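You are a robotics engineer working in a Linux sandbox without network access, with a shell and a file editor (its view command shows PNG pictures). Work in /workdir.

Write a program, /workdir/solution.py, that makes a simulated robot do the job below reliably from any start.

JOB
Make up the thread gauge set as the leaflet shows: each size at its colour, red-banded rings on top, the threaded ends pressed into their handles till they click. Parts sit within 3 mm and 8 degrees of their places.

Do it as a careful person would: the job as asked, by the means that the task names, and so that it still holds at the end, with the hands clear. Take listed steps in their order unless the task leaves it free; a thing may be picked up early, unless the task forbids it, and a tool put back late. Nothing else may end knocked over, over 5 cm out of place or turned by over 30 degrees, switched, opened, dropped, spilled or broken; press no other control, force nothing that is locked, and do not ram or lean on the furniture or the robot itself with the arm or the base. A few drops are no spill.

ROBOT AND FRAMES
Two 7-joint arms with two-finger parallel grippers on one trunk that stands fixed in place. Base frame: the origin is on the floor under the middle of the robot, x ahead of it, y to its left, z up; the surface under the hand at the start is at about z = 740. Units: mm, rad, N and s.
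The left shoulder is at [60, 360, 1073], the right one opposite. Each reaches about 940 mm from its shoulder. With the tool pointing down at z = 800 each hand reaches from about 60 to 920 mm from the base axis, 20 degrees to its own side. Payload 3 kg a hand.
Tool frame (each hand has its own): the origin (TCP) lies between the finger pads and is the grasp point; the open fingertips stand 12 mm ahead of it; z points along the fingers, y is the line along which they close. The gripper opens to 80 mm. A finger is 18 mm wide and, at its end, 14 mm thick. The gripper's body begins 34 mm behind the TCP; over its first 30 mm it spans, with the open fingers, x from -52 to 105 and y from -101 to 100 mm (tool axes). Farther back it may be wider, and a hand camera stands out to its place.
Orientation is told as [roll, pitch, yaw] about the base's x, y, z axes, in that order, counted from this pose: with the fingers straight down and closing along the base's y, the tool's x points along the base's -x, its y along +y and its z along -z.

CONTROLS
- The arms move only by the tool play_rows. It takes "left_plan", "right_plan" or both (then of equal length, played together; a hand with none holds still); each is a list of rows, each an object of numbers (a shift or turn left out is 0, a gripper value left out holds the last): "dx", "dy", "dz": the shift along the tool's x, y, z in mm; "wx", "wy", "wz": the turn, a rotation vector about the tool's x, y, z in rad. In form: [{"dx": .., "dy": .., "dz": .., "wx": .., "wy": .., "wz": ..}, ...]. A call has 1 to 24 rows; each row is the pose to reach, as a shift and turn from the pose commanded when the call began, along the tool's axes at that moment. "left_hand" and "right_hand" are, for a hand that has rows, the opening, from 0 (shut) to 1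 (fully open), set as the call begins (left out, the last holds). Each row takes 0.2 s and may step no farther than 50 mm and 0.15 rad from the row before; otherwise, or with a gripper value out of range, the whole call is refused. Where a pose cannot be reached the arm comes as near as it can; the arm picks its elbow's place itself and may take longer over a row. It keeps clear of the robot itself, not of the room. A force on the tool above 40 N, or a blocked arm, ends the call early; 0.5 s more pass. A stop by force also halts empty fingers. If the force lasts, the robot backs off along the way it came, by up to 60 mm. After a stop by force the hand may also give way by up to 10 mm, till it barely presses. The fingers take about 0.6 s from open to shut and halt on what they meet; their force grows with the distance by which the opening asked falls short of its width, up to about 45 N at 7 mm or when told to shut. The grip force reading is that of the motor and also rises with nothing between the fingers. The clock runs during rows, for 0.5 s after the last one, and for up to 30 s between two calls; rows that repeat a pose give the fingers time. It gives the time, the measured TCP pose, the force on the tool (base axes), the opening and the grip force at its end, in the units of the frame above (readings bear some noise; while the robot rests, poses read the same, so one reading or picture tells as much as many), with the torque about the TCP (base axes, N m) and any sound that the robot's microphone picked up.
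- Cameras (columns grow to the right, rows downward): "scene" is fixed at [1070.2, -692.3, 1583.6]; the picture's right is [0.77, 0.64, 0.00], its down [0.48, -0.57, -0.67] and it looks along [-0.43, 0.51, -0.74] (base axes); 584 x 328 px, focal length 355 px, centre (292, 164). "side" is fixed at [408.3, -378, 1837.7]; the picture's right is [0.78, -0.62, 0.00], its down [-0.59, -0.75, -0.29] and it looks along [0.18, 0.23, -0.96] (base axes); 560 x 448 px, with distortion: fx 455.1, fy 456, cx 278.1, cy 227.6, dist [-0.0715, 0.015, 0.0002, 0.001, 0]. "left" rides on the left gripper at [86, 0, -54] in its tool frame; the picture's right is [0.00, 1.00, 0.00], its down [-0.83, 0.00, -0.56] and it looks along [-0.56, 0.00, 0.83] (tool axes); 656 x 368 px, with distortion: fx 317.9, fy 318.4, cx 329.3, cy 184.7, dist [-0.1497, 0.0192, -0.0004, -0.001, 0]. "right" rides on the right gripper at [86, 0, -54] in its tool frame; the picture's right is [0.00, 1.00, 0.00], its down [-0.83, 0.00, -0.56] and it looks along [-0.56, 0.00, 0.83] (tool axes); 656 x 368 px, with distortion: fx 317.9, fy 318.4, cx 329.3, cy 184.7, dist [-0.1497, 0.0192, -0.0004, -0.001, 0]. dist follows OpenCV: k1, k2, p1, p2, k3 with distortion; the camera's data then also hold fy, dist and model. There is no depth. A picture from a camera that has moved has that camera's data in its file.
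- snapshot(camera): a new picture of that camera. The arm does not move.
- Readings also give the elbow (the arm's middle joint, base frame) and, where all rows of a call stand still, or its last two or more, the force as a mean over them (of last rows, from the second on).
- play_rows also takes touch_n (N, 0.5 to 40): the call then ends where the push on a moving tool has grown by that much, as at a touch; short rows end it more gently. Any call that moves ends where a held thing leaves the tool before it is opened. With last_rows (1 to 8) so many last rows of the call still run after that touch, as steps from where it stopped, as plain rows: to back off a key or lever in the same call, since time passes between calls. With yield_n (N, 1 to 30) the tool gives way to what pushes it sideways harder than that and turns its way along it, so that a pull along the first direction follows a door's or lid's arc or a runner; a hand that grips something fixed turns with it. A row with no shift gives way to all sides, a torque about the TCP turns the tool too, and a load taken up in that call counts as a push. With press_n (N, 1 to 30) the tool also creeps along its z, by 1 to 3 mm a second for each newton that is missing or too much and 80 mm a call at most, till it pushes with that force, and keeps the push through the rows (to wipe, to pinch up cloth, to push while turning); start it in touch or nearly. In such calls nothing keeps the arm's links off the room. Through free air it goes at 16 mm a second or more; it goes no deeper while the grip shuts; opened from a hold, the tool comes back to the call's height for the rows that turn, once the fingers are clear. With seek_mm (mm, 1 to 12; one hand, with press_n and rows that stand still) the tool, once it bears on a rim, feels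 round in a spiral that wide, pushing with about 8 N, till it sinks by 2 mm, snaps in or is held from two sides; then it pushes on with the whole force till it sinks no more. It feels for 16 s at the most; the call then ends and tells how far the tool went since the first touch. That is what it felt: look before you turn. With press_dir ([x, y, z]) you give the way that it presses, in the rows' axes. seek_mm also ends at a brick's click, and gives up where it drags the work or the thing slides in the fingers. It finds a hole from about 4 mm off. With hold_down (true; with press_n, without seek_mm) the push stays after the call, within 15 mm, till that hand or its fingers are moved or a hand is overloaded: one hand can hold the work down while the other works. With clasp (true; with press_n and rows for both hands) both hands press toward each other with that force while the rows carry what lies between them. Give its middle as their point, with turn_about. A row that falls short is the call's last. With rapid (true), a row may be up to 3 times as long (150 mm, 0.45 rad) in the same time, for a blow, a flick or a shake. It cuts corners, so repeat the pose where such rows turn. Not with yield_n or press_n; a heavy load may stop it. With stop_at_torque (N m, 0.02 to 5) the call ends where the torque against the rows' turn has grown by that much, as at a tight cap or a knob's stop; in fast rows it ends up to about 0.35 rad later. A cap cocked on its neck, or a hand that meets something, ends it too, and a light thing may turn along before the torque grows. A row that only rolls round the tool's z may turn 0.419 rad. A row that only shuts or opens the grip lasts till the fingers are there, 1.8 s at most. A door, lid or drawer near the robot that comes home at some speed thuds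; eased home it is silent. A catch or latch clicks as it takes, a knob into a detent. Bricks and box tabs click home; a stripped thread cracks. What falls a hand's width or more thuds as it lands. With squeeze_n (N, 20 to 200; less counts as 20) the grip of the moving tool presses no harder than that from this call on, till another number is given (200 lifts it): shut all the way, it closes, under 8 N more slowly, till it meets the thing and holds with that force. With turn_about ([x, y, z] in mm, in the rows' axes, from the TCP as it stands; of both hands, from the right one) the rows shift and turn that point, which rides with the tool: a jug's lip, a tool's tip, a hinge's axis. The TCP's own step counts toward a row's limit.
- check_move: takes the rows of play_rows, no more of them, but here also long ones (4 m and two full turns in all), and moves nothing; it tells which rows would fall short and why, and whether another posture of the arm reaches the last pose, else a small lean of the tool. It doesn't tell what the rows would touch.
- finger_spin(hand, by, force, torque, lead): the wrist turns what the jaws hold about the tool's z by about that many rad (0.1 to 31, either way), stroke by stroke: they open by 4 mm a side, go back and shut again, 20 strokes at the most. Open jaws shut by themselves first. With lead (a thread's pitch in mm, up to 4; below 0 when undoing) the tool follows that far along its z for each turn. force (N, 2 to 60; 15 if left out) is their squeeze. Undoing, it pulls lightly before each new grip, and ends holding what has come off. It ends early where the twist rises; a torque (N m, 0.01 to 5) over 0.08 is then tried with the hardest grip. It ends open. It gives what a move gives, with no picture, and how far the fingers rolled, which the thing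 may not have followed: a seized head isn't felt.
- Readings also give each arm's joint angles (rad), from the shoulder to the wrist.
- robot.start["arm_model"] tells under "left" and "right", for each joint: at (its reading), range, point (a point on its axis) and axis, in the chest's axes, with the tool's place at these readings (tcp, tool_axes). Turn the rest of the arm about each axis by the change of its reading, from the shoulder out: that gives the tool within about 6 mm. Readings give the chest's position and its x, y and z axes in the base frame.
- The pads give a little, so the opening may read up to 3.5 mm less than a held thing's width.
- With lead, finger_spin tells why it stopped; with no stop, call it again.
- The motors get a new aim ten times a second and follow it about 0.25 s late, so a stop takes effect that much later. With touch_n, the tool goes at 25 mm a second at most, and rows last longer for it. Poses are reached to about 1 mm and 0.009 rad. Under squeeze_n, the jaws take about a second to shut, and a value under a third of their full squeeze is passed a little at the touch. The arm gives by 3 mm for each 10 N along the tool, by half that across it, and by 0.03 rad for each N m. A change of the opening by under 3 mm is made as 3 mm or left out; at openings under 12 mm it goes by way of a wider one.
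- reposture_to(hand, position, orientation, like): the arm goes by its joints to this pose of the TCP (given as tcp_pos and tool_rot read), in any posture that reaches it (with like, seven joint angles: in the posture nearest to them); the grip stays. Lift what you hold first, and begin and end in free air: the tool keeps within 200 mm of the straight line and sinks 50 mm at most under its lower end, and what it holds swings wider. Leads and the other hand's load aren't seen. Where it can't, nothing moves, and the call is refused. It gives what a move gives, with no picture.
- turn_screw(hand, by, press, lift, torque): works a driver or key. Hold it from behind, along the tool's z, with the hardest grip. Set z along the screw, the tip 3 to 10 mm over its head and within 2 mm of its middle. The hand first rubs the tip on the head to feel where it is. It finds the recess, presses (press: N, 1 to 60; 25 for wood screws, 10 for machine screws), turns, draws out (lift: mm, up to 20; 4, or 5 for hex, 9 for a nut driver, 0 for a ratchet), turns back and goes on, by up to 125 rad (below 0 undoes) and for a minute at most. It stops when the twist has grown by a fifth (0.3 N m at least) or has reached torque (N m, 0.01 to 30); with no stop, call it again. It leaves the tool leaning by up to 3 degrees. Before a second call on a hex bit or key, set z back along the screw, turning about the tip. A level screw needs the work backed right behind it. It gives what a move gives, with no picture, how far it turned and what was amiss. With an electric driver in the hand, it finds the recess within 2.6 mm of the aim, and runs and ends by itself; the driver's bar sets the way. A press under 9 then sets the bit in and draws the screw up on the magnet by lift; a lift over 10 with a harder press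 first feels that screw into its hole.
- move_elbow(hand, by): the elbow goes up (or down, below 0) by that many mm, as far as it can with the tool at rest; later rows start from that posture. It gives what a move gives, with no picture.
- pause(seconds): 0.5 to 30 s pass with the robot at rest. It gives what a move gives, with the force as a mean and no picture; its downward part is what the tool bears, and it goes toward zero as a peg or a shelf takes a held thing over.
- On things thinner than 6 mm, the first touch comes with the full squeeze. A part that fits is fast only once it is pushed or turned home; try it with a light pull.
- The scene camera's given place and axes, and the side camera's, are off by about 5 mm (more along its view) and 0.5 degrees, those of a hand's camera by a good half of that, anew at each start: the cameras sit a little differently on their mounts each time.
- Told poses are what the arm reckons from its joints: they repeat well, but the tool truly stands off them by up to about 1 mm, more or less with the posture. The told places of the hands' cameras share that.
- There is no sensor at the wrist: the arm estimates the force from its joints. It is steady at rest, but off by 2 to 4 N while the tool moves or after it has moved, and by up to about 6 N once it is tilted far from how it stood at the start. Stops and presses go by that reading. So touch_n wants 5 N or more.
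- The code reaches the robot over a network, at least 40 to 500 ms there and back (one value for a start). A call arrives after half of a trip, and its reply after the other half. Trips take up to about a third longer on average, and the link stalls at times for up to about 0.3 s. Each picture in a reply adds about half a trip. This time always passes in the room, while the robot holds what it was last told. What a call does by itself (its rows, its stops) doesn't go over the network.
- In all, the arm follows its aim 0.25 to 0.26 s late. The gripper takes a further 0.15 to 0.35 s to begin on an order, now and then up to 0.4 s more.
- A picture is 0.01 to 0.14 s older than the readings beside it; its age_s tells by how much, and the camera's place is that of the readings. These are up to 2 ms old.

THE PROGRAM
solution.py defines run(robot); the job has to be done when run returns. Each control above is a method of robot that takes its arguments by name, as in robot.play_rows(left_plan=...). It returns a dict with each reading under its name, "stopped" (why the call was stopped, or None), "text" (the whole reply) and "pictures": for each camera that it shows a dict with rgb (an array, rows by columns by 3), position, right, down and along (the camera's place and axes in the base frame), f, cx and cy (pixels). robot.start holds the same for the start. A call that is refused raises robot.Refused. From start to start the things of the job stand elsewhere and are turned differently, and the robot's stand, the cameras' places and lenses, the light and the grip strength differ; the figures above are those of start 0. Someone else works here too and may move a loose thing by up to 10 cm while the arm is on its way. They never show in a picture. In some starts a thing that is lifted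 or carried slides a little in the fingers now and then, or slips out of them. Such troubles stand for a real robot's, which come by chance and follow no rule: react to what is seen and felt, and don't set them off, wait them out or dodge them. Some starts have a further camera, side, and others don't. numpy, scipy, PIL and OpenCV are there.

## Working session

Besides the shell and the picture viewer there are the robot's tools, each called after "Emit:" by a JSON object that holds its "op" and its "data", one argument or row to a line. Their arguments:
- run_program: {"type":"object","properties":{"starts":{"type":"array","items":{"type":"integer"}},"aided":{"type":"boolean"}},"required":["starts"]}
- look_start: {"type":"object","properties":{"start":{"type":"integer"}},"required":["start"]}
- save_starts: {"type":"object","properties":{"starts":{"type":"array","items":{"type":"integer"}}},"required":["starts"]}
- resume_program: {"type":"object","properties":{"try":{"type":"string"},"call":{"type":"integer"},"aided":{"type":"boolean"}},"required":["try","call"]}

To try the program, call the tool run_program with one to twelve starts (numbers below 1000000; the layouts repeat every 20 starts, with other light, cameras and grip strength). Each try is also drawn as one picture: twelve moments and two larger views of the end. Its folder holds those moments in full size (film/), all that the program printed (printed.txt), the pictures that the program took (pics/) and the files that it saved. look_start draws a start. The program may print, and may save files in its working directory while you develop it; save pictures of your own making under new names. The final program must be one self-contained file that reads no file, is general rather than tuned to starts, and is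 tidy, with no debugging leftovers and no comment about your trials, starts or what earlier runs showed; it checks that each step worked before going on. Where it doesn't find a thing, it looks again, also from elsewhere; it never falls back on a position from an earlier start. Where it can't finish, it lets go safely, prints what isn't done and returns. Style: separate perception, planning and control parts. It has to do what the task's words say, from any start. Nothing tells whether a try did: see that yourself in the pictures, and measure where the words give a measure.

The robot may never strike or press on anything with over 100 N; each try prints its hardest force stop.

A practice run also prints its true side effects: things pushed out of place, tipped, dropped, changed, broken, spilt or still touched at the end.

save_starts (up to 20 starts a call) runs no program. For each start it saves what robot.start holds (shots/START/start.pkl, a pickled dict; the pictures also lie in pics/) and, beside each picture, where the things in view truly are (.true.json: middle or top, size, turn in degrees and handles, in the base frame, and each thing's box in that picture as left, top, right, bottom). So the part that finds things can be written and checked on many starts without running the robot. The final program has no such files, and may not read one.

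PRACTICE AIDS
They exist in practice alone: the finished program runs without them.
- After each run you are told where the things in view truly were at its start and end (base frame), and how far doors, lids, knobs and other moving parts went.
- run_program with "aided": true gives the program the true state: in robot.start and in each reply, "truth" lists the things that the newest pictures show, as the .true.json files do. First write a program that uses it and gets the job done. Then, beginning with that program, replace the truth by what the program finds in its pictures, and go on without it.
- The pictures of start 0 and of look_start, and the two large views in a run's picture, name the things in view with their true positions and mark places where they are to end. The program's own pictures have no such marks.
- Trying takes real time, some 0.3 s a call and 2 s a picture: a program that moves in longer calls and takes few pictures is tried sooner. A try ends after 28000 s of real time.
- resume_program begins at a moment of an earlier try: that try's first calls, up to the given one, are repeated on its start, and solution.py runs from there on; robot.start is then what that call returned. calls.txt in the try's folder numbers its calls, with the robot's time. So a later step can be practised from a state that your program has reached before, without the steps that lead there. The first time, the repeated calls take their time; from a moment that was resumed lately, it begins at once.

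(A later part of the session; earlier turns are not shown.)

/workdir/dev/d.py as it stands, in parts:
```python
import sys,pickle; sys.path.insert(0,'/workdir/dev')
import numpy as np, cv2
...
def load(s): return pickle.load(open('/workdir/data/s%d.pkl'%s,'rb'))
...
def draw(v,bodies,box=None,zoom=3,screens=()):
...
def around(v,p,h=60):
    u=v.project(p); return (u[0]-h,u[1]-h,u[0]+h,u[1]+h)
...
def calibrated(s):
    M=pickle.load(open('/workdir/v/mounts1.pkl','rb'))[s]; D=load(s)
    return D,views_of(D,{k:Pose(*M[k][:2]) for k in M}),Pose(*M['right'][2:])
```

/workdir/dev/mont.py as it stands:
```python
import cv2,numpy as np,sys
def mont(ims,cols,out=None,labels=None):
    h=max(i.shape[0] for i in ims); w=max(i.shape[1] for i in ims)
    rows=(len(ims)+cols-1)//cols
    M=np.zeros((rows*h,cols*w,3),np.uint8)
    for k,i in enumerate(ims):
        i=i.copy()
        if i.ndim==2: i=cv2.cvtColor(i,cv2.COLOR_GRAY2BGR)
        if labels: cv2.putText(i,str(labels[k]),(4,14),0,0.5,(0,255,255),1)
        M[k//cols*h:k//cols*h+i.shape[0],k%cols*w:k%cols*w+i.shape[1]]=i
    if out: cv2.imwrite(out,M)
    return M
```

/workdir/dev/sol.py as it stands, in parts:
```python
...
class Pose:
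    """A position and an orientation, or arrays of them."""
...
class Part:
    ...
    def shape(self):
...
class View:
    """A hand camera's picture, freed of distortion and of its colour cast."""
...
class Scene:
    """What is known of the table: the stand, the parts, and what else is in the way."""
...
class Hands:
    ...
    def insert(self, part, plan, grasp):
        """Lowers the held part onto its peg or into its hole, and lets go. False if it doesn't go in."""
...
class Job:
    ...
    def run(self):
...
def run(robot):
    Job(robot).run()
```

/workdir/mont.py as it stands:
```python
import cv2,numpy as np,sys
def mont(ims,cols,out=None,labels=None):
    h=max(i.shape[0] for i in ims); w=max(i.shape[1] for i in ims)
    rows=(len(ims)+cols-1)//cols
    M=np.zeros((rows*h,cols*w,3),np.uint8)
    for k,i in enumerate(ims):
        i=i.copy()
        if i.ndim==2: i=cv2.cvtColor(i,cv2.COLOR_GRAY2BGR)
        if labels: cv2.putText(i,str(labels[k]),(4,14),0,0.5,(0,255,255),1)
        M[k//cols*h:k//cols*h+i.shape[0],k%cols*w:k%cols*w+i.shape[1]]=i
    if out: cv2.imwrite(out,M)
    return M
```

```bash
cd /workdir; tail -n 30 v/mem.txt | awk 'NR%5==0'; ls runs | tail -8; for s in 3; do sed -n '/ end clock/,$p' runs/015_start$s/log.txt | grep -v "check:" | cut -c1-175; done
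```

```text
12:15:51 270  load 0.01
12:25:51 271  load 0.00
12:35:51 271  load 0.00
12:45:52 269  load 0.00
12:55:52 270  load 0.02
13:05:52 270  load 0.02
013_start17
014_start11
015_start0
015_start1
015_start2
015_start3
015_start4
015_start5
321 1004 == M24 end clock 581.9
323 1009   review False 0.50 err [-209.8  252.3  -24. ] t90/0
325 1015   review False 0.61 err [-94.4 299.5 -12. ] t90/0
327 1020   review False 0.54 err [-202.4  348.9  -24. ] t90/0
327 1020   SETBACK it wasn't found
327 1020 == M20 end clock 593.6
329 1024   review True 0.63 err [1.2 0.1 0. ] t90/90
330 1027   plan right ASIDE c6.9 b90 o8.5 w20.0 h19 az-30
332 1033   review False 0.39 None
332 1033   SETBACK it has been moved
332 1033 == M16 end clock 605.2
335 1040   review True 0.77 err [-0.  -1.4  0. ] t90/90
336 1043   plan left ASIDE c7.7 b-82 o3.5 w16.0 h-1 az-150
338 1048   review True 0.52 err [-1.  -0.1  0. ] t90/90
338 1048   approach True 0.59 err [-0.8 -0.5  0. ] t90/90
340 1051     play l {'touch_n': 8.0} [525.1 443.6 753.9] F [0.4 0.5 1.6] g 22.9   
342 1055   picked gap 14.4 q [-0.2  0.4  0.   2.4 -0.3  0.4 -0.7]
344 1065     play l {'touch_n': 8.0} [549.4 245.5 765.7] F [ 1.5 -0.8  2. ] g 14.4 stopped in row 2 (left hand): the force on the tool changed by as much as was asked; the com
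348 1078   review True 0.71 err [-0.7 -0.5  0. ] t90/90
349 1080   plan left seat c3.1 b-52 o8.5 w16.0 h9 az15
351 1085   review True 0.73 err [ 0.5 -0.2  0. ] t90/90
351 1085   approach True 0.71 err [ 0.1 -0.2  0. ] t90/90
353 1089     play l {'touch_n': 8.0} [561.3 250.7 768.5] F [ 1.  -1.9  3.2] g 32.6   
355 1102   picked gap 14.4 q [0.  0.6 0.1 1.9 0.4 1.2 0.4]
358 1118   seated M16 handle False 0.30 [-0.1  0.2 -0.2] err [ 0.7 -0.8  0.5] t0/0 yaw 151.0
358 1118   sight_in shift [0. 0. 0.] rot [0. 0. 0.] err [-0.4 -0.6  1.2] t0/1 goal [610.7  66.6 857.7] stand [560.9  14.    0.2] q [-0.1  1.1  0.7  1.1 -0.   1.8 -2.3]
361 1143     play l {'touch_n': 8.0} [610.9  66.5 860. ] F [-1.4 -0.6  7.8] g 14.4   
362 1157     play l {'press_n': 9} [610.9  66.4 860. ] F [-1.5 -0.7  8.5] g 14.4   
368 1189     play l {'touch_n': 8.0} [603.5  63.9 881.2] F [ 0.8 -0.7  2.5] g 0.0 stopped in row 3 (left hand): the force on the tool changed by as much as was asked; the comm
369 1205     play l {'press_n': 20} [604.4  63.4 876.1] F [-2.2  0.1 20.9] g 0.0  snap 
370 1211   pressed True 'snap'
372 1214   seated M16 end True 0.89 [ 0.1  0.3 -0.6] err [-1.5 -0.6 -0.4] t0/0 yaw 173.0
372 1214 == M12 end clock 684.9
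374 1218   review True 0.66 err [-0.2  0.2  0. ] t90/90
375 1221   plan left ASIDE c8.3 b90 o8.5 w6.7 h-16 az60
377 1226   review True 0.74 err [-0.2  2.   0. ] t90/90
377 1226   approach True 0.72 err [-0.   1.8  0. ] t90/90
379 1230     play l {'touch_n': 8.0} [540.4 339.5 764.2] F [0.9 0.4 2.9] g 23.7   
381 1249   picked gap 5.5 q [-0.3  0.4  0.2  2.4 -0.3  0.3 -1.6]
383 1255     play l {'touch_n': 8.0} [534.9 251.1 764.6] F [ 0.2 -1.   1.7] g 5.5   
387 1268   review True 0.67 err [-0.3 -0.   0. ] t90/90
388 1270   plan left seat c3.6 b82 o8.5 w12.0 h9 az-120
390 1276   review True 0.66 err [-0.1  2.5  0. ] t90/90
390 1276   approach True 0.67 err [0.3 2.1 0. ] t90/90
392 1279     play l {'touch_n': 8.0} [548.4 274.1 765.7] F [ 2.3 -1.9  1.4] g 29.2   
394 1290   picked gap 10.4 q [-0.3  0.5  0.4  2.4 -0.1  0.4 -1.9]
397 1317   seated M12 handle False 0.00 [-0.6 -0.  -0.4] err [ 0.8 -0.1 -0.1] t0/0 yaw -90.0
397 1317   sight_in shift [0. 0. 0.] rot [0. 0. 0.] err [-0.1 -0.2  2.9] t0/0 goal [606.4 134.2 856.4] stand [561.3  14.7  -0.2] q [-0.2  0.9  0.4  1.6  0.9  1.6  0.7]
400 1344     play l {'touch_n': 8.0} [606.1 133.6 860.4] F [1.5 1.1 0.9] g 10.4 stopped in row 2 (left hand): the force on the tool changed by as much as was asked; the comman
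401 1355     play l {'press_n': 9} [607.5 133.8 860. ] F [0.3 1.5 8.8] g 10.4   
406 1386     play l {'touch_n': 8.0} [603.6 127.9 879. ] F [ 1.5 -0.4  2.6] g 0.0 stopped in row 3 (left hand): the force on the tool changed by as much as was asked; the comm
407 1407     play l {'press_n': 20} [605.7 127.  874.1] F [-0.7 -2.2 17.1] g 0.0  snap 
408 1415   pressed True 'snap'
410 1419   seated M12 end True 0.90 [0.5 0.3 0.1] err [-0.8 -0.4 -0.6] t1/1 yaw 49.0
410 1419 == M24 end clock 761.9
413 1428   review False 0.56 err [-93.3 366.6 -12. ] t90/0
416 1439   review False 0.62 err [-199.6  265.1  -24. ] t90/0
419 1448   review False 0.56 err [-93.9 300.3 -12. ] t90/0
419 1448   SETBACK it wasn't found
419 1448 == M20 end clock 789.2
440 1485 SURVEY [559.8  14.1   0.1] []
443 1496   review True 0.65 err [ 0.9 -0.1  0. ] t90/90
444 1499   plan right seat c6.0 b82 o8.5 w20.0 h19 az-15
446 1505   review False 0.45 err [-55.2  31.4   0. ] t90/90
446 1505   SETBACK it has been moved
446 1505 == M20 end clock 832.9
449 1513   review False 0.57 err [ 1.3 -0.4  0. ] t90/90
451 1517   review True 0.65 err [ 0.9 -0.5  0. ] t90/90
452 1520   plan right seat c6.0 b82 o8.5 w20.0 h19 az-15
454 1526   review False 0.41 None
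454 1526   SETBACK it has been moved
454 1526 == M24 end clock 851.0
457 1532   review True 0.64 err [-3.9 -0.7 15.2] t3/0
459 1534   plan right seat c0.7 b0 o8.5 w24.0 h14 az-15
462 1542   review True 0.69 err [-1.7 -1.7  0.5] t1/0
462 1542   approach False 0.69 err [-1.7 -1.7  0.5] t1/0
467 1548   plan right seat c0.7 b0 o8.5 w24.0 h14 az180
470 1555   review True 0.61 err [ 1.  -0.8  0.6] t2/0
470 1555   approach False 0.75 err [ 1.3 -0.7  1. ] t3/0
471 1557   plan right seat c0.7 b0 o8.5 w24.0 h14 az-15
474 1564   review True 0.75 err [-1.8 -1.1  0.7] t3/0
474 1564   approach False 0.62 err [-1.8 -2.   0.7] t3/0
474 1564   SETBACK its pose stayed uncertain
474 1564 == M24 end clock 883.2
477 1571   review True 0.62 err [-0.2 -0.6  0.1] t1/0
478 1573   plan right seat c0.7 b0 o8.5 w24.0 h14 az120
480 1578   review True 0.80 err [ 1.4 -1.   1.4] t3/0
480 1578   approach True 0.79 err [ 1.2 -0.9  1.3] t3/0
482 1581     play r {'touch_n': 8.0} [ 520.9 -350.4  790.3] F [ 0.1 -1.6  2. ] g 41.1   
484 1594   picked gap 23.3 q [ 0.2  0.3 -0.1  2.5  0.   0.3  1. ]
486 1603   seated M24 handle True 0.82 [ 0.2 -0.5 -0.4] err [ 0.5 -1.6 -0.2] t0/0 yaw -90.0
486 1603   sight_in shift [0. 0. 0.] rot [0. 0. 0.] err [ 0.5 -0.9  1.1] t0/3 goal [603.4 -85.4 862.6] stand [561.5  14.2  -0.3] q [ 0.5  0.4 -0.   2.   0.   0.7  1.5]
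489 1630     play r {'touch_n': 8.0} [603.5 -86.  867.7] F [ 0.4 -0.9 -1.7] g 23.3 stopped in row 2 (right hand): the force on the tool changed by as much as was asked; the co
490 1640     play r {'press_n': 9} [603.4 -85.7 864.9] F [ 0.9 -1.9  5.6] g 23.3   
495 1660     play r {'touch_n': 8.0} [603.6 -85.8 886.3] F [ 0.2 -0.4 -0.7] g 0.0 stopped in row 3 (right hand): the force on the tool changed by as much as was asked; the com
496 1678     play r {'press_n': 20} [604.3 -84.7 881.1] F [-3.7 -1.6 18. ] g 0.0  snap 
497 1685   pressed True 'snap'
499 1688   seated M24 end True 0.82 [-0.1  0.3  1.4] err [-0.5 -0.3  0.8] t1/1 yaw -93.0
499 1688 == M20 end clock 927.4
520 1724 SURVEY [559.8  14.2  -0. ] []
523 1734   review True 0.64 err [ 0.8 -1.2  0. ] t90/90
524 1736   plan right seat c4.6 b82 o5.5 w20.0 h19 az-15
526 1741   review False 0.41 None
526 1741   SETBACK it has been moved
526 1741 == M20 end clock 969.4
547 1779 SURVEY [559.9  14.2  -0.1] []
550 1789   review True 0.64 err [ 1.  -0.6  0. ] t90/90
551 1792   plan right seat c5.7 b82 o8.5 w20.0 h19 az-15
553 1798   review False 0.44 None
553 1798   SETBACK it has been moved
553 1798 == M20 end clock 1014.1
574 1833 SURVEY [559.9  14.2  -0.2] []
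577 1843     move r {'by': 200} [ 585.3 -360.6  867.4] F [ 0.  -1.3  0.2] g 79.5   
578 1844   review True 0.68 err [ 0.6 -0.8  0. ] t90/90
579 1847   plan right seat c5.7 b82 o8.5 w20.0 h19 az-15
581 1852   review False 0.39 None
581 1852   SETBACK it has been moved
581 1852 == M20 end clock 1059.7
602 1892 SURVEY [559.8  14.2  -0.1] []
605 1901     move r {'by': 200} [ 585.3 -361.   867.2] F [-0.7 -1.   1.3] g 79.9   
606 1902   review True 0.67 err [ 0.5 -0.4  0. ] t90/90
607 1903   plan right seat c4.6 b82 o5.5 w20.0 h19 az-15
609 1909   review False 0.39 None
609 1909   SETBACK it has been moved
609 1909 == M20 end clock 1104.9
630 1944 SURVEY [559.8  14.2  -0.2] []
633 1954     move r {'by': 200} [ 583.6 -361.4  866.8] F [ 0.1 -2.1  1.9] g 79.9   
634 1955   review True 0.66 err [ 0.6 -0.4  0. ] t90/90
635 1958   plan right seat c5.7 b82 o8.5 w20.0 h19 az-15
637 1964   review False 0.40 None
637 1964   SETBACK it has been moved
639 1970     move r {'by': 200} [ 380.4 -469.7 1060. ] F [ 0.1 -1.1  0.9] g 79.9   
639 1970 END 1159.8
```

```bash
cd /workdir && sed -n '2,16p' v/mem.txt | awk 'NR%3==0'; sed -n '/ end clock/,$p' runs/015_start5/log.txt | grep -v "check:" | sed -n '/M12 end/,$p' | cut -c1-150 | grep -v "approach\|move " | head -50; grep -h "END" runs/015*/log.txt
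```

```text
10:53:50 1723 4 3 212 4 3 244 4 3 360 4 3 290 4 3 283 4 3 279  load 1.12
10:59:50 1796 4 3 237 4 3 268 4 3 353 4 3 340 4 3 283 4 3 281  load 0.55
11:05:50 1753 4 3 201 4 3 245 4 3 353 4 3 340 4 3 283 4 3 281  load 0.21
11:11:50 1580 4 3 234 4 3 353 4 3 340 4 3 283 4 3 281  load 0.02
11:17:50 1344 4 3 201 4 3 353 4 3 340 4 3 289  load 0.42
398 1535 == M12 end clock 744.1
400 1538   review True 0.64 err [-0.8  1.8  0. ] t90/90
401 1541   plan left ASIDE c8.3 b90 o8.5 w6.7 h-16 az30
404 1548   review True 0.67 err [4.6 2.2 0. ] t90/90
405 1551   plan left ASIDE c8.6 b90 o8.5 w6.7 h-16 az30
407 1554   review True 0.66 err [4.7 2.1 0. ] t90/90
409 1557     play l {'touch_n': 8.0} [513.1 384.5 764.3] F [-0.6  1.1  1.3] g 23.6   
412 1585   SETBACK the fingers shut to 11 mm instead of 7 mm
412 1585 == M12 end clock 769.7
415 1593   review True 0.67 err [-0.6  1.1  0. ] t90/90
416 1597   plan left ASIDE c8.3 b-90 o8.5 w6.7 h-16 az-150
418 1601   review True 0.53 err [-2.1 -0.9  0. ] t90/90
420 1604     play l {'touch_n': 8.0} [508.7 381.8 765. ] F [-0.8  0.  -0.9] g 23.6   
422 1619     play l {} [508.6 382.2 788.7] F [-1.1 -0.4 -2. ] g 0.0 stopped in row 3 (left hand): the held thing left the tool; the commanded pose is 
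423 1621   SETBACK it slipped out of the fingers
423 1621 == M12 end clock 791.7
444 1659 SURVEY [509.3  15.3   0.4] []
447 1669   review True 0.69 err [-0.7  1.9  0. ] t90/90
448 1672   plan left ASIDE c9.0 b-90 o3.5 w40.0 h0 az129
450 1676   review True 0.65 err [0.5 3.5 0. ] t90/90
452 1678     play l {'touch_n': 8.0} [521.4 394.7 765.6] F [ 0.3 -0.3 -0.7] g 46.9   
454 1687   picked gap 38.2 q [ 0.4  0.4 -0.4  2.5  0.5  0.3 -1.2]
456 1695     play l {'touch_n': 8.0} [487.8 265.6 765.4] F [-0.6  2.   0.8] g 38.2 stopped in row 3 (left hand): the force on the tool changed by as m
460 1706   review True 0.68 err [-0.1  2.3  0. ] t90/90
461 1708   plan left seat c3.6 b82 o8.5 w12.0 h9 az-120
464 1716   review True 0.63 err [5.7 2.  0. ] t90/90
467 1720   plan left seat c3.7 b-82 o8.5 w12.0 h9 az90
470 1727   review True 0.55 err [-1.   0.7  0. ] t90/90
471 1729   plan left seat c3.6 b82 o8.5 w12.0 h9 az-120
474 1736   review True 0.63 err [5.7 2.  0. ] t90/90
474 1736   SETBACK its pose stayed uncertain
474 1736 == M12 end clock 878.1
477 1743   review True 0.67 err [-0.1  2.1  0. ] t90/90
478 1745   plan left seat c3.6 b82 o8.5 w12.0 h9 az-120
481 1752   review True 0.63 err [6.2 2.2 0. ] t90/90
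484 1756   plan left seat c3.7 b-82 o8.5 w12.0 h9 az90
487 1763   review True 0.57 err [-0.7  0.9  0. ] t90/90
488 1765   plan left seat c3.6 b82 o8.5 w12.0 h9 az-120
491 1772   review True 0.63 err [5.5 1.9 0. ] t90/90
491 1772   SETBACK its pose stayed uncertain
491 1772 == M12 end clock 912.2
494 1779   review True 0.67 err [-0.2  2.4  0. ] t90/90
495 1781   plan left seat c3.6 b82 o8.5 w12.0 h9 az-120
498 1789   review True 0.62 err [6. 2. 0.] t90/90
501 1793   plan left seat c3.7 b-82 o8.5 w12.0 h9 az90
504 1799   review True 0.57 err [-0.7  1.   0. ] t90/90
505 1801   plan left seat c3.6 b82 o8.5 w12.0 h9 az-120
508 1808   review True 0.62 err [5.6 2.2 0. ] t90/90
508 1808   SETBACK its pose stayed uncertain
508 1808 == M12 end clock 947.1
381 1251 END 616.0
562 2038 END 972.7
455 1762 END 832.3
639 1970 END 1159.8
472 1533 END 746.1
561 1922 END 1058.6
```

```bash
cd /workdir && cat > dev/r.py <<'E'
# offline helpers for logged runs
import sys,pickle,glob,os; sys.path.insert(0,'/workdir/dev')
from d import *
def rec(run,n): return pickle.load(open('/workdir/runs/%s/v/%04d.pkl'%(run,n),'rb'))
def numbers(run): return sorted(int(os.path.basename(f)[:4]) for f in glob.glob('/workdir/runs/%s/v/*.pkl'%run))
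def view(run,n):
    R=rec(run,n); p=dict(R['pic']); p['rgb']=cv2.imdecode(p['rgb'],1)
    a=types.SimpleNamespace(side=R['side'],pose=Pose(**R['pose']),gap=R['gap'],mount=Pose(**R['mount']),balance=R['balance'])
    v=View(p,a); v.R=R; v.n=n; v.run=run; return v
def scene_of(v):
    sc=Scene(); sc.stand=Pose(**v.R['stand'])
    for p in sc.parts:
        po,pl=v.R['parts'][p.name]; p.pose=po and Pose(**po); p.placed=pl
    return sc
def named(sc,name): return next(p for p in sc.parts if p.name==name)
def crop(v,pt,h=50,zoom=3,bodies=()):
    im=draw(v,bodies,around(v,np.array(pt,float),h),zoom)
    cv2.putText(im,'%s/%d'%(v.run[-7:].replace('start',''),v.n),(3,14),0,.45,(0,255,255),1); return im
def sheet(ims,cols,fn):
    h=max(i.shape[0] for i in ims); w=max(i.shape[1] for i in ims)
    out=np.zeros((h*((len(ims)+cols-1)//cols),w*cols,3),np.uint8)
    for k,i in enumerate(ims): out[k//cols*h:k//cols*h+i.shape[0],k%cols*w:k%cols*w+i.shape[1]]=i
    cv2.imwrite('/workdir/v/'+fn,out)
E
cat > dev/e21.py <<'E'
from r import *
ims=[]
for n in (443,446,449,451,454,329,332):
    v=view('015_start3',n); ims.append(crop(v,v.R['truth']['M20 end']['centre'],55,2.6))
for n in (323,457,462,470,480):
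    v=view('015_start3',n); ims.append(crop(v,v.R['truth']['M24 end']['centre'],55,2.6))
sheet(ims,4,'a.png')
E
cd dev && python3 e21.py
```

```text
(no output)
```

View /workdir/v/a.png

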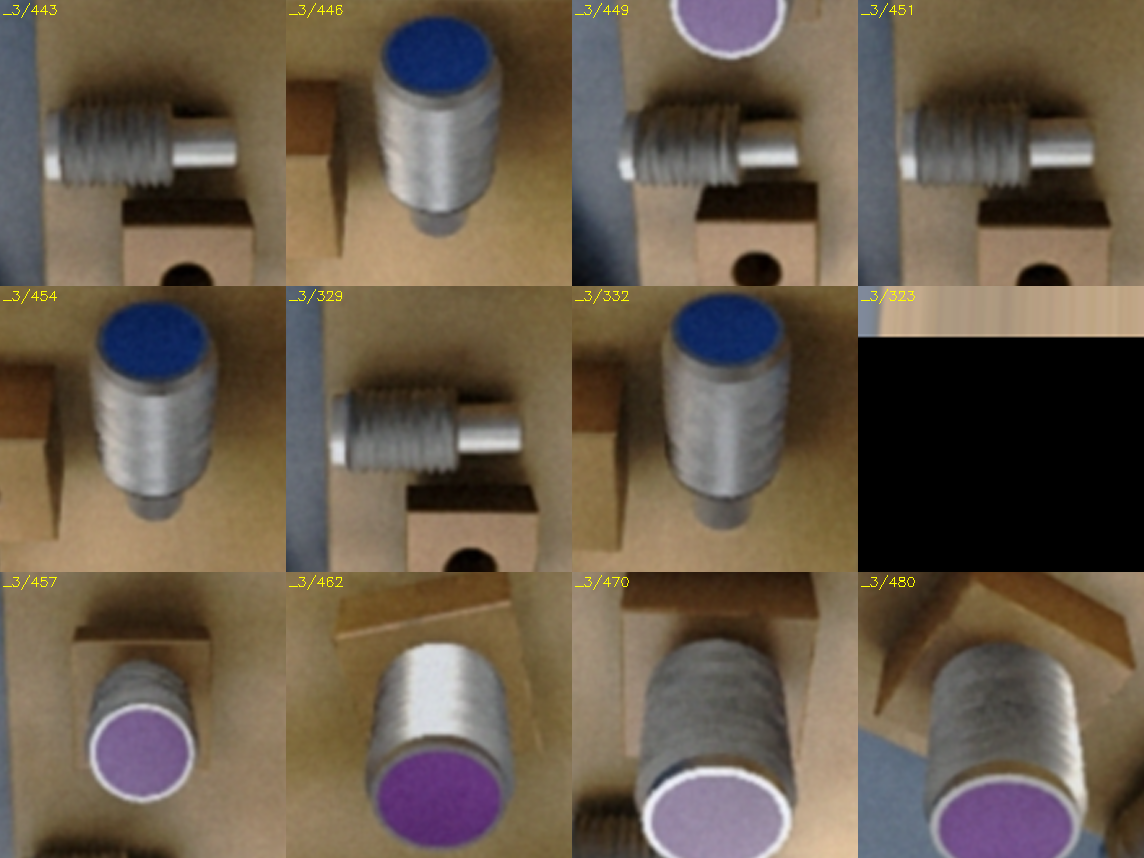

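Emit:
{"op": "run_program", "data": {
  "starts": [6,7,8,9,10,12,13],
  "aided": true
}}

```text
start 6: the program ran to its end; ended at 704 s after 461 calls; force stops 0; side effects: none; picture: runs/016_start6/film.png
truly, at the start (base frame, mm): twelve millimetre go ring middle [399.0, 25.0, 759.0], turned 25.0 degrees; twelve millimetre no-go ring middle [518.0, 153.0, 757.0], turned -90.0 degrees; yellow plug gauge handle middle [605.0, 140.0, 791.0], turned -90.0 degrees; sixteen millimetre go ring middle [550.0, 92.0, 760.0], turned -107.0 degrees; sixteen millimetre no-go ring middle [432.0, 153.0, 758.0], turned -90.0 degrees; green plug gauge handle middle [653.0, 80.0, 777.0], turned 134.0 degrees; twenty millimetre go ring middle [432.0, -335.0, 761.0], turned -90.0 degrees; twenty millimetre no-go ring middle [558.0, -416.0, 758.0], turned -141.0 degrees; blue plug gauge handle middle [666.0, -405.0, 777.0], turned 79.0 degrees; twenty-four millimetre go ring middle [518.0, -335.0, 762.0], turned -90.0 degrees; twenty-four millimetre no-go ring middle [383.0, -457.0, 759.0], turned 72.0 degrees; purple plug gauge handle middle [605.0, -340.0, 791.0], turned -90.0 degrees; twelve millimetre go end middle [531.0, 205.0, 758.0], turned 172.0 degrees; sixteen millimetre go end middle [490.0, 253.0, 760.0], turned 176.0 degrees; twenty millimetre go end middle [511.0, -512.0, 762.0], turned 35.0 degrees; twenty-four millimetre go end middle [470.0, -500.0, 776.0], turned -90.0 degrees
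truly, at the end (base frame, mm): twelve millimetre go ring middle [493.0, -23.0, 785.0], turned 26.0 degrees; twelve millimetre no-go ring middle [493.0, -22.0, 797.0], turned -74.0 degrees; yellow plug gauge handle middle [552.0, -22.0, 800.0], turned -150.0 degrees; sixteen millimetre go ring middle [493.0, -85.0, 786.0], turned -109.0 degrees; sixteen millimetre no-go ring middle [493.0, -85.0, 800.0], turned -87.0 degrees; green plug gauge handle middle [553.0, -85.0, 800.0], turned 90.0 degrees; twenty millimetre go ring middle [493.0, -156.0, 787.0], turned -91.0 degrees; twenty millimetre no-go ring middle [493.0, -157.0, 802.0], turned -153.0 degrees; blue plug gauge handle middle [553.0, -156.0, 800.0], turned 30.0 degrees; twenty-four millimetre go ring middle [493.0, -234.0, 788.0], turned -90.0 degrees; twenty-four millimetre no-go ring middle [493.0, -234.0, 805.0], turned 74.0 degrees; purple plug gauge handle middle [553.0, -234.0, 800.0], turned -90.0 degrees; twelve millimetre go end middle [552.0, -22.0, 842.0], turned 35.0 degrees; sixteen millimetre go end middle [553.0, -85.0, 843.0], turned 4.0 degrees; twenty millimetre go end middle [553.0, -156.0, 844.0], turned 153.0 degrees; twenty-four millimetre go end middle [553.0, -234.0, 845.0], turned -88.0 degrees
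M20 end: the arm didn't get above it.
M16 end: the fingers shut to 6 mm instead of 9 mm.
The set is made up.

start 7: the program ran to its end; ended at 680 s after 491 calls; force stops 0; side effects: none; picture: runs/016_start7/film.png
truly, at the start (base frame, mm): twelve millimetre go ring middle [282.0, 180.0, 747.0], turned -52.0 degrees; twelve millimetre no-go ring middle [490.0, 257.0, 757.0], turned -4.0 degrees; yellow plug gauge handle middle [555.0, 240.0, 791.0], turned -90.0 degrees; sixteen millimetre go ring middle [468.0, 165.0, 760.0], turned -90.0 degrees; sixteen millimetre no-go ring middle [402.0, 239.0, 758.0], turned -17.0 degrees; green plug gauge handle middle [561.0, 110.0, 789.0], turned -21.0 degrees; twenty millimetre go ring middle [305.0, -167.0, 755.0], turned 165.0 degrees; twenty millimetre no-go ring middle [468.0, -323.0, 758.0], turned -90.0 degrees; blue plug gauge handle middle [535.0, -354.0, 789.0], turned -95.0 degrees; twenty-four millimetre go ring middle [468.0, -235.0, 762.0], turned -90.0 degrees; twenty-four millimetre no-go ring middle [326.0, -314.0, 758.0], turned 28.0 degrees; purple plug gauge handle middle [534.0, -275.0, 790.0], turned 59.0 degrees; twelve millimetre go end middle [465.0, 323.0, 758.0], turned -168.0 degrees; sixteen millimetre go end middle [405.0, 303.0, 760.0], turned -129.0 degrees; twenty millimetre go end middle [476.0, -415.0, 762.0], turned 11.0 degrees; twenty-four millimetre go end middle [372.0, -424.0, 764.0], turned 26.0 degrees
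truly, at the end (base frame, mm): twelve millimetre go ring middle [444.0, 79.0, 785.0], turned -53.0 degrees; twelve millimetre no-go ring middle [445.0, 78.0, 797.0], turned -21.0 degrees; yellow plug gauge handle middle [504.0, 78.0, 800.0], turned -90.0 degrees; sixteen millimetre go ring middle [444.0, 16.0, 786.0], turned -91.0 degrees; sixteen millimetre no-go ring middle [445.0, 15.0, 800.0], turned -19.0 degrees; green plug gauge handle middle [504.0, 16.0, 800.0], turned -30.0 degrees; twenty millimetre go ring middle [444.0, -55.0, 787.0], turned 151.0 degrees; twenty millimetre no-go ring middle [444.0, -56.0, 802.0], turned -92.0 degrees; blue plug gauge handle middle [503.0, -56.0, 800.0], turned -90.0 degrees; twenty-four millimetre go ring middle [444.0, -134.0, 788.0], turned -91.0 degrees; twenty-four millimetre no-go ring middle [444.0, -133.0, 805.0], turned 56.0 degrees; purple plug gauge handle middle [503.0, -134.0, 800.0], turned 30.0 degrees; twelve millimetre go end middle [504.0, 78.0, 842.0], turned 20.0 degrees; sixteen millimetre go end middle [504.0, 16.0, 843.0], turned 85.0 degrees; twenty millimetre go end middle [503.0, -56.0, 844.0], turned -11.0 degrees; twenty-four millimetre go end middle [503.0, -134.0, 845.0], turned -11.0 degrees
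M24 end: it has been moved.
M24 end: it has been moved.
M24 end: the arm didn't get above it.
The set is made up.

start 8: the program ran to its end; ended at 2401 s after 1380 calls; force stops 0; side effects: none; picture: runs/016_start8/film.png
truly, at the start (base frame, mm): twelve millimetre go ring middle [395.0, 22.0, 747.0], turned -35.0 degrees; twelve millimetre no-go ring middle [571.0, 133.0, 757.0], turned 28.0 degrees; yellow plug gauge handle middle [655.0, 140.0, 791.0], turned -90.0 degrees; sixteen millimetre go ring middle [568.0, 65.0, 760.0], turned -90.0 degrees; sixteen millimetre no-go ring middle [427.0, 159.0, 757.0], turned -93.0 degrees; green plug gauge handle middle [625.0, 72.0, 789.0], turned -52.0 degrees; twenty millimetre go ring middle [398.0, -283.0, 749.0], turned -127.0 degrees; twenty millimetre no-go ring middle [542.0, -426.0, 758.0], turned 67.0 degrees; blue plug gauge handle middle [655.0, -410.0, 791.0], turned -90.0 degrees; twenty-four millimetre go ring middle [568.0, -335.0, 762.0], turned -90.0 degrees; twenty-four millimetre no-go ring middle [411.0, -432.0, 754.0], turned -147.0 degrees; purple plug gauge handle middle [655.0, -340.0, 791.0], turned -90.0 degrees; twelve millimetre go end middle [583.0, 231.0, 758.0], turned 1.0 degrees; sixteen millimetre go end middle [492.0, 236.0, 760.0], turned -25.0 degrees; twenty millimetre go end middle [562.0, -484.0, 762.0], turned 3.0 degrees; twenty-four millimetre go end middle [478.0, -502.0, 764.0], turned 172.0 degrees
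truly, at the end (base frame, mm): twelve millimetre go ring middle [543.0, -22.0, 785.0], turned -33.0 degrees; twelve millimetre no-go ring middle [543.0, -22.0, 797.0], turned 25.0 degrees; yellow plug gauge handle middle [603.0, -22.0, 800.0], turned -71.0 degrees; sixteen millimetre go ring middle [543.0, -85.0, 786.0], turned -89.0 degrees; sixteen millimetre no-go ring middle [543.0, -85.0, 800.0], turned -91.0 degrees; green plug gauge handle middle [603.0, -85.0, 800.0], turned -8.0 degrees; twenty millimetre go ring middle [543.0, -156.0, 787.0], turned -127.0 degrees; twenty millimetre no-go ring middle [543.0, -156.0, 802.0], turned 67.0 degrees; blue plug gauge handle middle [603.0, -156.0, 800.0], turned -90.0 degrees; twenty-four millimetre go ring middle [543.0, -234.0, 788.0], turned -89.0 degrees; twenty-four millimetre no-go ring middle [543.0, -233.0, 805.0], turned -149.0 degrees; purple plug gauge handle middle [603.0, -234.0, 800.0], turned -90.0 degrees; twelve millimetre go end middle [579.0, 157.0, 758.0], turned -61.0 degrees; sixteen millimetre go end middle [603.0, -85.0, 843.0], turned 79.0 degrees; twenty millimetre go end middle [562.0, -484.0, 762.0], turned 3.0 degrees; twenty-four millimetre go end middle [603.0, -234.0, 845.0], turned 69.0 degrees
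M16 go ring: it doesn't sit right.
M16 no-go ring: it doesn't sit right.
M16 no-go ring: it wasn't found.
M16 no-go ring: it wasn't found.
M16 no-go ring: it wasn't found.
M16 no-go ring: it wasn't found.
M16 no-go ring: it wasn't found.
M16 no-go ring: it wasn't found.
M16 no-go ring: it wasn't found.
M16 handle: it has been moved.
M20 handle: it doesn't sit right.
M20 handle: it wasn't found.
M20 handle: it wasn't found.
M20 handle: it wasn't found.
M20 handle: it wasn't found.
M20 handle: it wasn't found.
M20 handle: it wasn't found.
M20 handle: it wasn't found.
M16 end: its pose stayed uncertain.
M12 end: it has been moved.
M16 end: it didn't go in.
M12 end: it has been moved.
M12 end: it has been moved.
M12 end: it has been moved.
M12 end: it has been moved.
M12 end: it has been moved.
M12 end: it has been moved.
M12 end: it has been moved.
Not done: M16 no-go ring, M20 handle, M12 end, M20 end.

start 9: the program ran to its end; ended at 746 s after 389 calls; force stops 2, the hardest at 49 N; side effects: none; picture: runs/016_start9/film.png
truly, at the start (base frame, mm): twelve millimetre go ring middle [351.0, 10.0, 759.0], turned -88.0 degrees; twelve millimetre no-go ring middle [442.0, 187.0, 757.0], turned 82.0 degrees; yellow plug gauge handle middle [555.0, 190.0, 791.0], turned -90.0 degrees; sixteen millimetre go ring middle [468.0, 115.0, 760.0], turned -90.0 degrees; sixteen millimetre no-go ring middle [368.0, 140.0, 758.0], turned -18.0 degrees; green plug gauge handle middle [599.0, 94.0, 777.0], turned 26.0 degrees; twenty millimetre go ring middle [339.0, -305.0, 761.0], turned 114.0 degrees; twenty millimetre no-go ring middle [492.0, -360.0, 758.0], turned -1.0 degrees; blue plug gauge handle middle [629.0, -367.0, 777.0], turned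 -27.0 degrees; twenty-four millimetre go ring middle [468.0, -285.0, 762.0], turned -90.0 degrees; twenty-four millimetre no-go ring middle [365.0, -393.0, 759.0], turned -102.0 degrees; purple plug gauge handle middle [602.0, -310.0, 777.0], turned -70.0 degrees; twelve millimetre go end middle [460.0, 257.0, 758.0], turned -136.0 degrees; sixteen millimetre go end middle [345.0, 296.0, 760.0], turned 165.0 degrees; twenty millimetre go end middle [462.0, -455.0, 762.0], turned 127.0 degrees; twenty-four millimetre go end middle [367.0, -463.0, 764.0], turned 173.0 degrees
truly, at the end (base frame, mm): twelve millimetre go ring middle [443.0, 28.0, 785.0], turned -86.0 degrees; twelve millimetre no-go ring middle [443.0, 28.0, 797.0], turned 80.0 degrees; yellow plug gauge handle middle [503.0, 28.0, 800.0], turned -90.0 degrees; sixteen millimetre go ring middle [443.0, -36.0, 786.0], turned -89.0 degrees; sixteen millimetre no-go ring middle [442.0, -35.0, 800.0], turned -17.0 degrees; green plug gauge handle middle [503.0, -35.0, 800.0], turned 30.0 degrees; twenty millimetre go ring middle [443.0, -106.0, 787.0], turned 114.0 degrees; twenty millimetre no-go ring middle [443.0, -106.0, 802.0], turned -4.0 degrees; blue plug gauge handle middle [503.0, -106.0, 800.0], turned -30.0 degrees; twenty-four millimetre go ring middle [443.0, -184.0, 788.0], turned -90.0 degrees; twenty-four millimetre no-go ring middle [443.0, -184.0, 805.0], turned -71.0 degrees; purple plug gauge handle middle [503.0, -184.0, 800.0], turned -30.0 degrees; twelve millimetre go end middle [503.0, 28.0, 842.0], turned 37.0 degrees; sixteen millimetre go end middle [503.0, -35.0, 843.0], turned 62.0 degrees; twenty millimetre go end middle [503.0, -106.0, 844.0], turned -2.0 degrees; twenty-four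 millimetre go end middle [503.0, -184.0, 845.0], turned -42.0 degrees
M24 no-go ring: the fingers met something on the way down.
The set is made up.

start 10: the program ran to its end; ended at 774 s after 429 calls; force stops 0; side effects: none; picture: runs/016_start10/film.png
truly, at the start (base frame, mm): twelve millimetre go ring middle [420.0, 204.0, 759.0], turned 26.0 degrees; twelve millimetre no-go ring middle [518.0, 303.0, 757.0], turned -90.0 degrees; yellow plug gauge handle middle [605.0, 290.0, 791.0], turned -90.0 degrees; sixteen millimetre go ring middle [536.0, 201.0, 760.0], turned 83.0 degrees; sixteen millimetre no-go ring middle [369.0, 295.0, 754.0], turned -37.0 degrees; green plug gauge handle middle [631.0, 169.0, 789.0], turned -46.0 degrees; twenty millimetre go ring middle [361.0, -227.0, 756.0], turned 38.0 degrees; twenty millimetre no-go ring middle [514.0, -265.0, 758.0], turned 20.0 degrees; blue plug gauge handle middle [620.0, -306.0, 789.0], turned -98.0 degrees; twenty-four millimetre go ring middle [518.0, -185.0, 762.0], turned -90.0 degrees; twenty-four millimetre no-go ring middle [344.0, -318.0, 747.0], turned -76.0 degrees; purple plug gauge handle middle [605.0, -190.0, 791.0], turned -90.0 degrees; twelve millimetre go end middle [571.0, 413.0, 758.0], turned -121.0 degrees; sixteen millimetre go end middle [496.0, 409.0, 760.0], turned -1.0 degrees; twenty millimetre go end middle [555.0, -350.0, 775.0], turned -90.0 degrees; twenty-four millimetre go end middle [470.0, -350.0, 776.0], turned -90.0 degrees
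truly, at the end (base frame, mm): twelve millimetre go ring middle [493.0, 127.0, 785.0], turned 26.0 degrees; twelve millimetre no-go ring middle [493.0, 126.0, 797.0], turned -89.0 degrees; yellow plug gauge handle middle [552.0, 126.0, 800.0], turned -90.0 degrees; sixteen millimetre go ring middle [493.0, 64.0, 786.0], turned 97.0 degrees; sixteen millimetre no-go ring middle [493.0, 63.0, 800.0], turned -36.0 degrees; green plug gauge handle middle [553.0, 64.0, 800.0], turned -89.0 degrees; twenty millimetre go ring middle [493.0, -7.0, 787.0], turned 36.0 degrees; twenty millimetre no-go ring middle [493.0, -8.0, 802.0], turned 33.0 degrees; blue plug gauge handle middle [553.0, -8.0, 800.0], turned -74.0 degrees; twenty-four millimetre go ring middle [493.0, -85.0, 788.0], turned -90.0 degrees; twenty-four millimetre no-go ring middle [492.0, -86.0, 805.0], turned -74.0 degrees; purple plug gauge handle middle [552.0, -86.0, 800.0], turned -90.0 degrees; twelve millimetre go end middle [552.0, 126.0, 842.0], turned 102.0 degrees; sixteen millimetre go end middle [553.0, 64.0, 843.0], turned -5.0 degrees; twenty millimetre go end middle [553.0, -8.0, 844.0], turned -65.0 degrees; twenty-four millimetre go end middle [552.0, -86.0, 845.0], turned -94.0 degrees
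M16 end: it has been moved.
M20 end: it didn't go in.
The set is made up.

start 12: the program ran to its end; ended at 804 s after 421 calls; force stops 0; side effects: none; picture: runs/016_start12/film.png
truly, at the start (base frame, mm): twelve millimetre go ring middle [444.0, 292.0, 759.0], turned -8.0 degrees; twelve millimetre no-go ring middle [512.0, 331.0, 757.0], turned -91.0 degrees; yellow plug gauge handle middle [605.0, 340.0, 791.0], turned -90.0 degrees; sixteen millimetre go ring middle [518.0, 265.0, 760.0], turned -90.0 degrees; sixteen millimetre no-go ring middle [432.0, 353.0, 758.0], turned -90.0 degrees; green plug gauge handle middle [613.0, 227.0, 789.0], turned 111.0 degrees; twenty millimetre go ring middle [404.0, -135.0, 761.0], turned -21.0 degrees; twenty millimetre no-go ring middle [518.0, -223.0, 758.0], turned -90.0 degrees; blue plug gauge handle middle [686.0, -282.0, 752.0], turned -146.0 degrees; twenty-four millimetre go ring middle [518.0, -135.0, 762.0], turned -90.0 degrees; twenty-four millimetre no-go ring middle [373.0, -232.0, 757.0], turned -66.0 degrees; purple plug gauge handle middle [678.0, -92.0, 754.0], turned 1.0 degrees; twelve millimetre go end middle [517.0, 422.0, 758.0], turned -174.0 degrees; sixteen millimetre go end middle [482.0, 394.0, 760.0], turned -71.0 degrees; twenty millimetre go end middle [555.0, -300.0, 775.0], turned -90.0 degrees; twenty-four millimetre go end middle [432.0, -333.0, 764.0], turned -110.0 degrees
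truly, at the end (base frame, mm): twelve millimetre go ring middle [493.0, 179.0, 785.0], turned -9.0 degrees; twelve millimetre no-go ring middle [493.0, 178.0, 797.0], turned -89.0 degrees; yellow plug gauge handle middle [553.0, 178.0, 800.0], turned -90.0 degrees; sixteen millimetre go ring middle [493.0, 115.0, 786.0], turned -89.0 degrees; sixteen millimetre no-go ring middle [493.0, 115.0, 800.0], turned -87.0 degrees; green plug gauge handle middle [553.0, 115.0, 800.0], turned 90.0 degrees; twenty millimetre go ring middle [492.0, 44.0, 787.0], turned -21.0 degrees; twenty millimetre no-go ring middle [493.0, 45.0, 802.0], turned -88.0 degrees; blue plug gauge handle middle [553.0, 44.0, 800.0], turned 89.0 degrees; twenty-four millimetre go ring middle [492.0, -34.0, 788.0], turned -90.0 degrees; twenty-four millimetre no-go ring middle [492.0, -34.0, 805.0], turned -65.0 degrees; purple plug gauge handle middle [552.0, -34.0, 800.0], turned 152.0 degrees; twelve millimetre go end middle [553.0, 178.0, 842.0], turned 43.0 degrees; sixteen millimetre go end middle [553.0, 115.0, 843.0], turned 63.0 degrees; twenty millimetre go end middle [553.0, 44.0, 844.0], turned -92.0 degrees; twenty-four millimetre go end middle [552.0, -34.0, 845.0], turned -72.0 degrees
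M12 end: the fingers met something on the way down.
M12 end: it has been moved.
The set is made up.

start 13: the program ran to its end; ended at 1709 s after 914 calls; force stops 0; side effects: none; picture: runs/016_start13/film.png
truly, at the start (base frame, mm): twelve millimetre go ring middle [461.0, 83.0, 753.0], turned 174.0 degrees; twelve millimetre no-go ring middle [645.0, 205.0, 757.0], turned 157.0 degrees; yellow plug gauge handle middle [705.0, 190.0, 791.0], turned -90.0 degrees; sixteen millimetre go ring middle [601.0, 129.0, 760.0], turned 106.0 degrees; sixteen millimetre no-go ring middle [449.0, 162.0, 746.0], turned 67.0 degrees; green plug gauge handle middle [705.0, 120.0, 791.0], turned -90.0 degrees; twenty millimetre go ring middle [494.0, -213.0, 761.0], turned -154.0 degrees; twenty millimetre no-go ring middle [631.0, -371.0, 758.0], turned -168.0 degrees; blue plug gauge handle middle [705.0, -360.0, 791.0], turned -90.0 degrees; twenty-four millimetre go ring middle [618.0, -285.0, 762.0], turned -90.0 degrees; twenty-four millimetre no-go ring middle [441.0, -318.0, 747.0], turned -12.0 degrees; purple plug gauge handle middle [725.0, -243.0, 789.0], turned 169.0 degrees; twelve millimetre go end middle [675.0, 311.0, 758.0], turned -123.0 degrees; sixteen millimetre go end middle [535.0, 283.0, 760.0], turned -11.0 degrees; twenty millimetre go end middle [625.0, -456.0, 762.0], turned -14.0 degrees; twenty-four millimetre go end middle [571.0, -422.0, 764.0], turned -90.0 degrees
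truly, at the end (base frame, mm): twelve millimetre go ring middle [461.0, 83.0, 753.0], turned 174.0 degrees; twelve millimetre no-go ring middle [645.0, 205.0, 757.0], turned 157.0 degrees; yellow plug gauge handle middle [653.0, 28.0, 800.0], turned -115.0 degrees; sixteen millimetre go ring middle [593.0, -35.0, 786.0], turned 106.0 degrees; sixteen millimetre no-go ring middle [593.0, -36.0, 800.0], turned 63.0 degrees; green plug gauge handle middle [653.0, -35.0, 800.0], turned -60.0 degrees; twenty millimetre go ring middle [593.0, -106.0, 787.0], turned -154.0 degrees; twenty millimetre no-go ring middle [593.0, -106.0, 802.0], turned -166.0 degrees; blue plug gauge handle middle [653.0, -106.0, 800.0], turned -90.0 degrees; twenty-four millimetre go ring middle [592.0, -184.0, 788.0], turned -76.0 degrees; twenty-four millimetre no-go ring middle [593.0, -184.0, 805.0], turned -15.0 degrees; purple plug gauge handle middle [652.0, -185.0, 800.0], turned 150.0 degrees; twelve millimetre go end middle [675.0, 311.0, 758.0], turned -128.0 degrees; sixteen millimetre go end middle [653.0, -35.0, 843.0], turned 38.0 degrees; twenty millimetre go end middle [653.0, -106.0, 844.0], turned -33.0 degrees; twenty-four millimetre go end middle [652.0, -185.0, 845.0], turned -41.0 degrees
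M12 go ring: it wasn't found.
M12 go ring: it wasn't found.
M12 go ring: it wasn't found.
M12 go ring: it has been moved.
M12 go ring: it has been moved.
M12 go ring: it wasn't found.
M12 go ring: it wasn't found.
M12 go ring: it wasn't found.
M16 handle: it slipped out of the fingers.
M16 handle: it slipped out of the fingers.
M24 end: the fingers shut to 10 mm instead of 13 mm.
M12 end: there is no room to take it.
M12 end: there is no room to take it.
M12 end: there is no room to take it.
M12 end: there is no room to take it.
M12 end: there is no room to take it.
M12 end: there is no room to take it.
M12 end: there is no room to take it.
M12 end: there is no room to take it.
Not done: M12 go ring, M12 no-go ring, M12 end.
```

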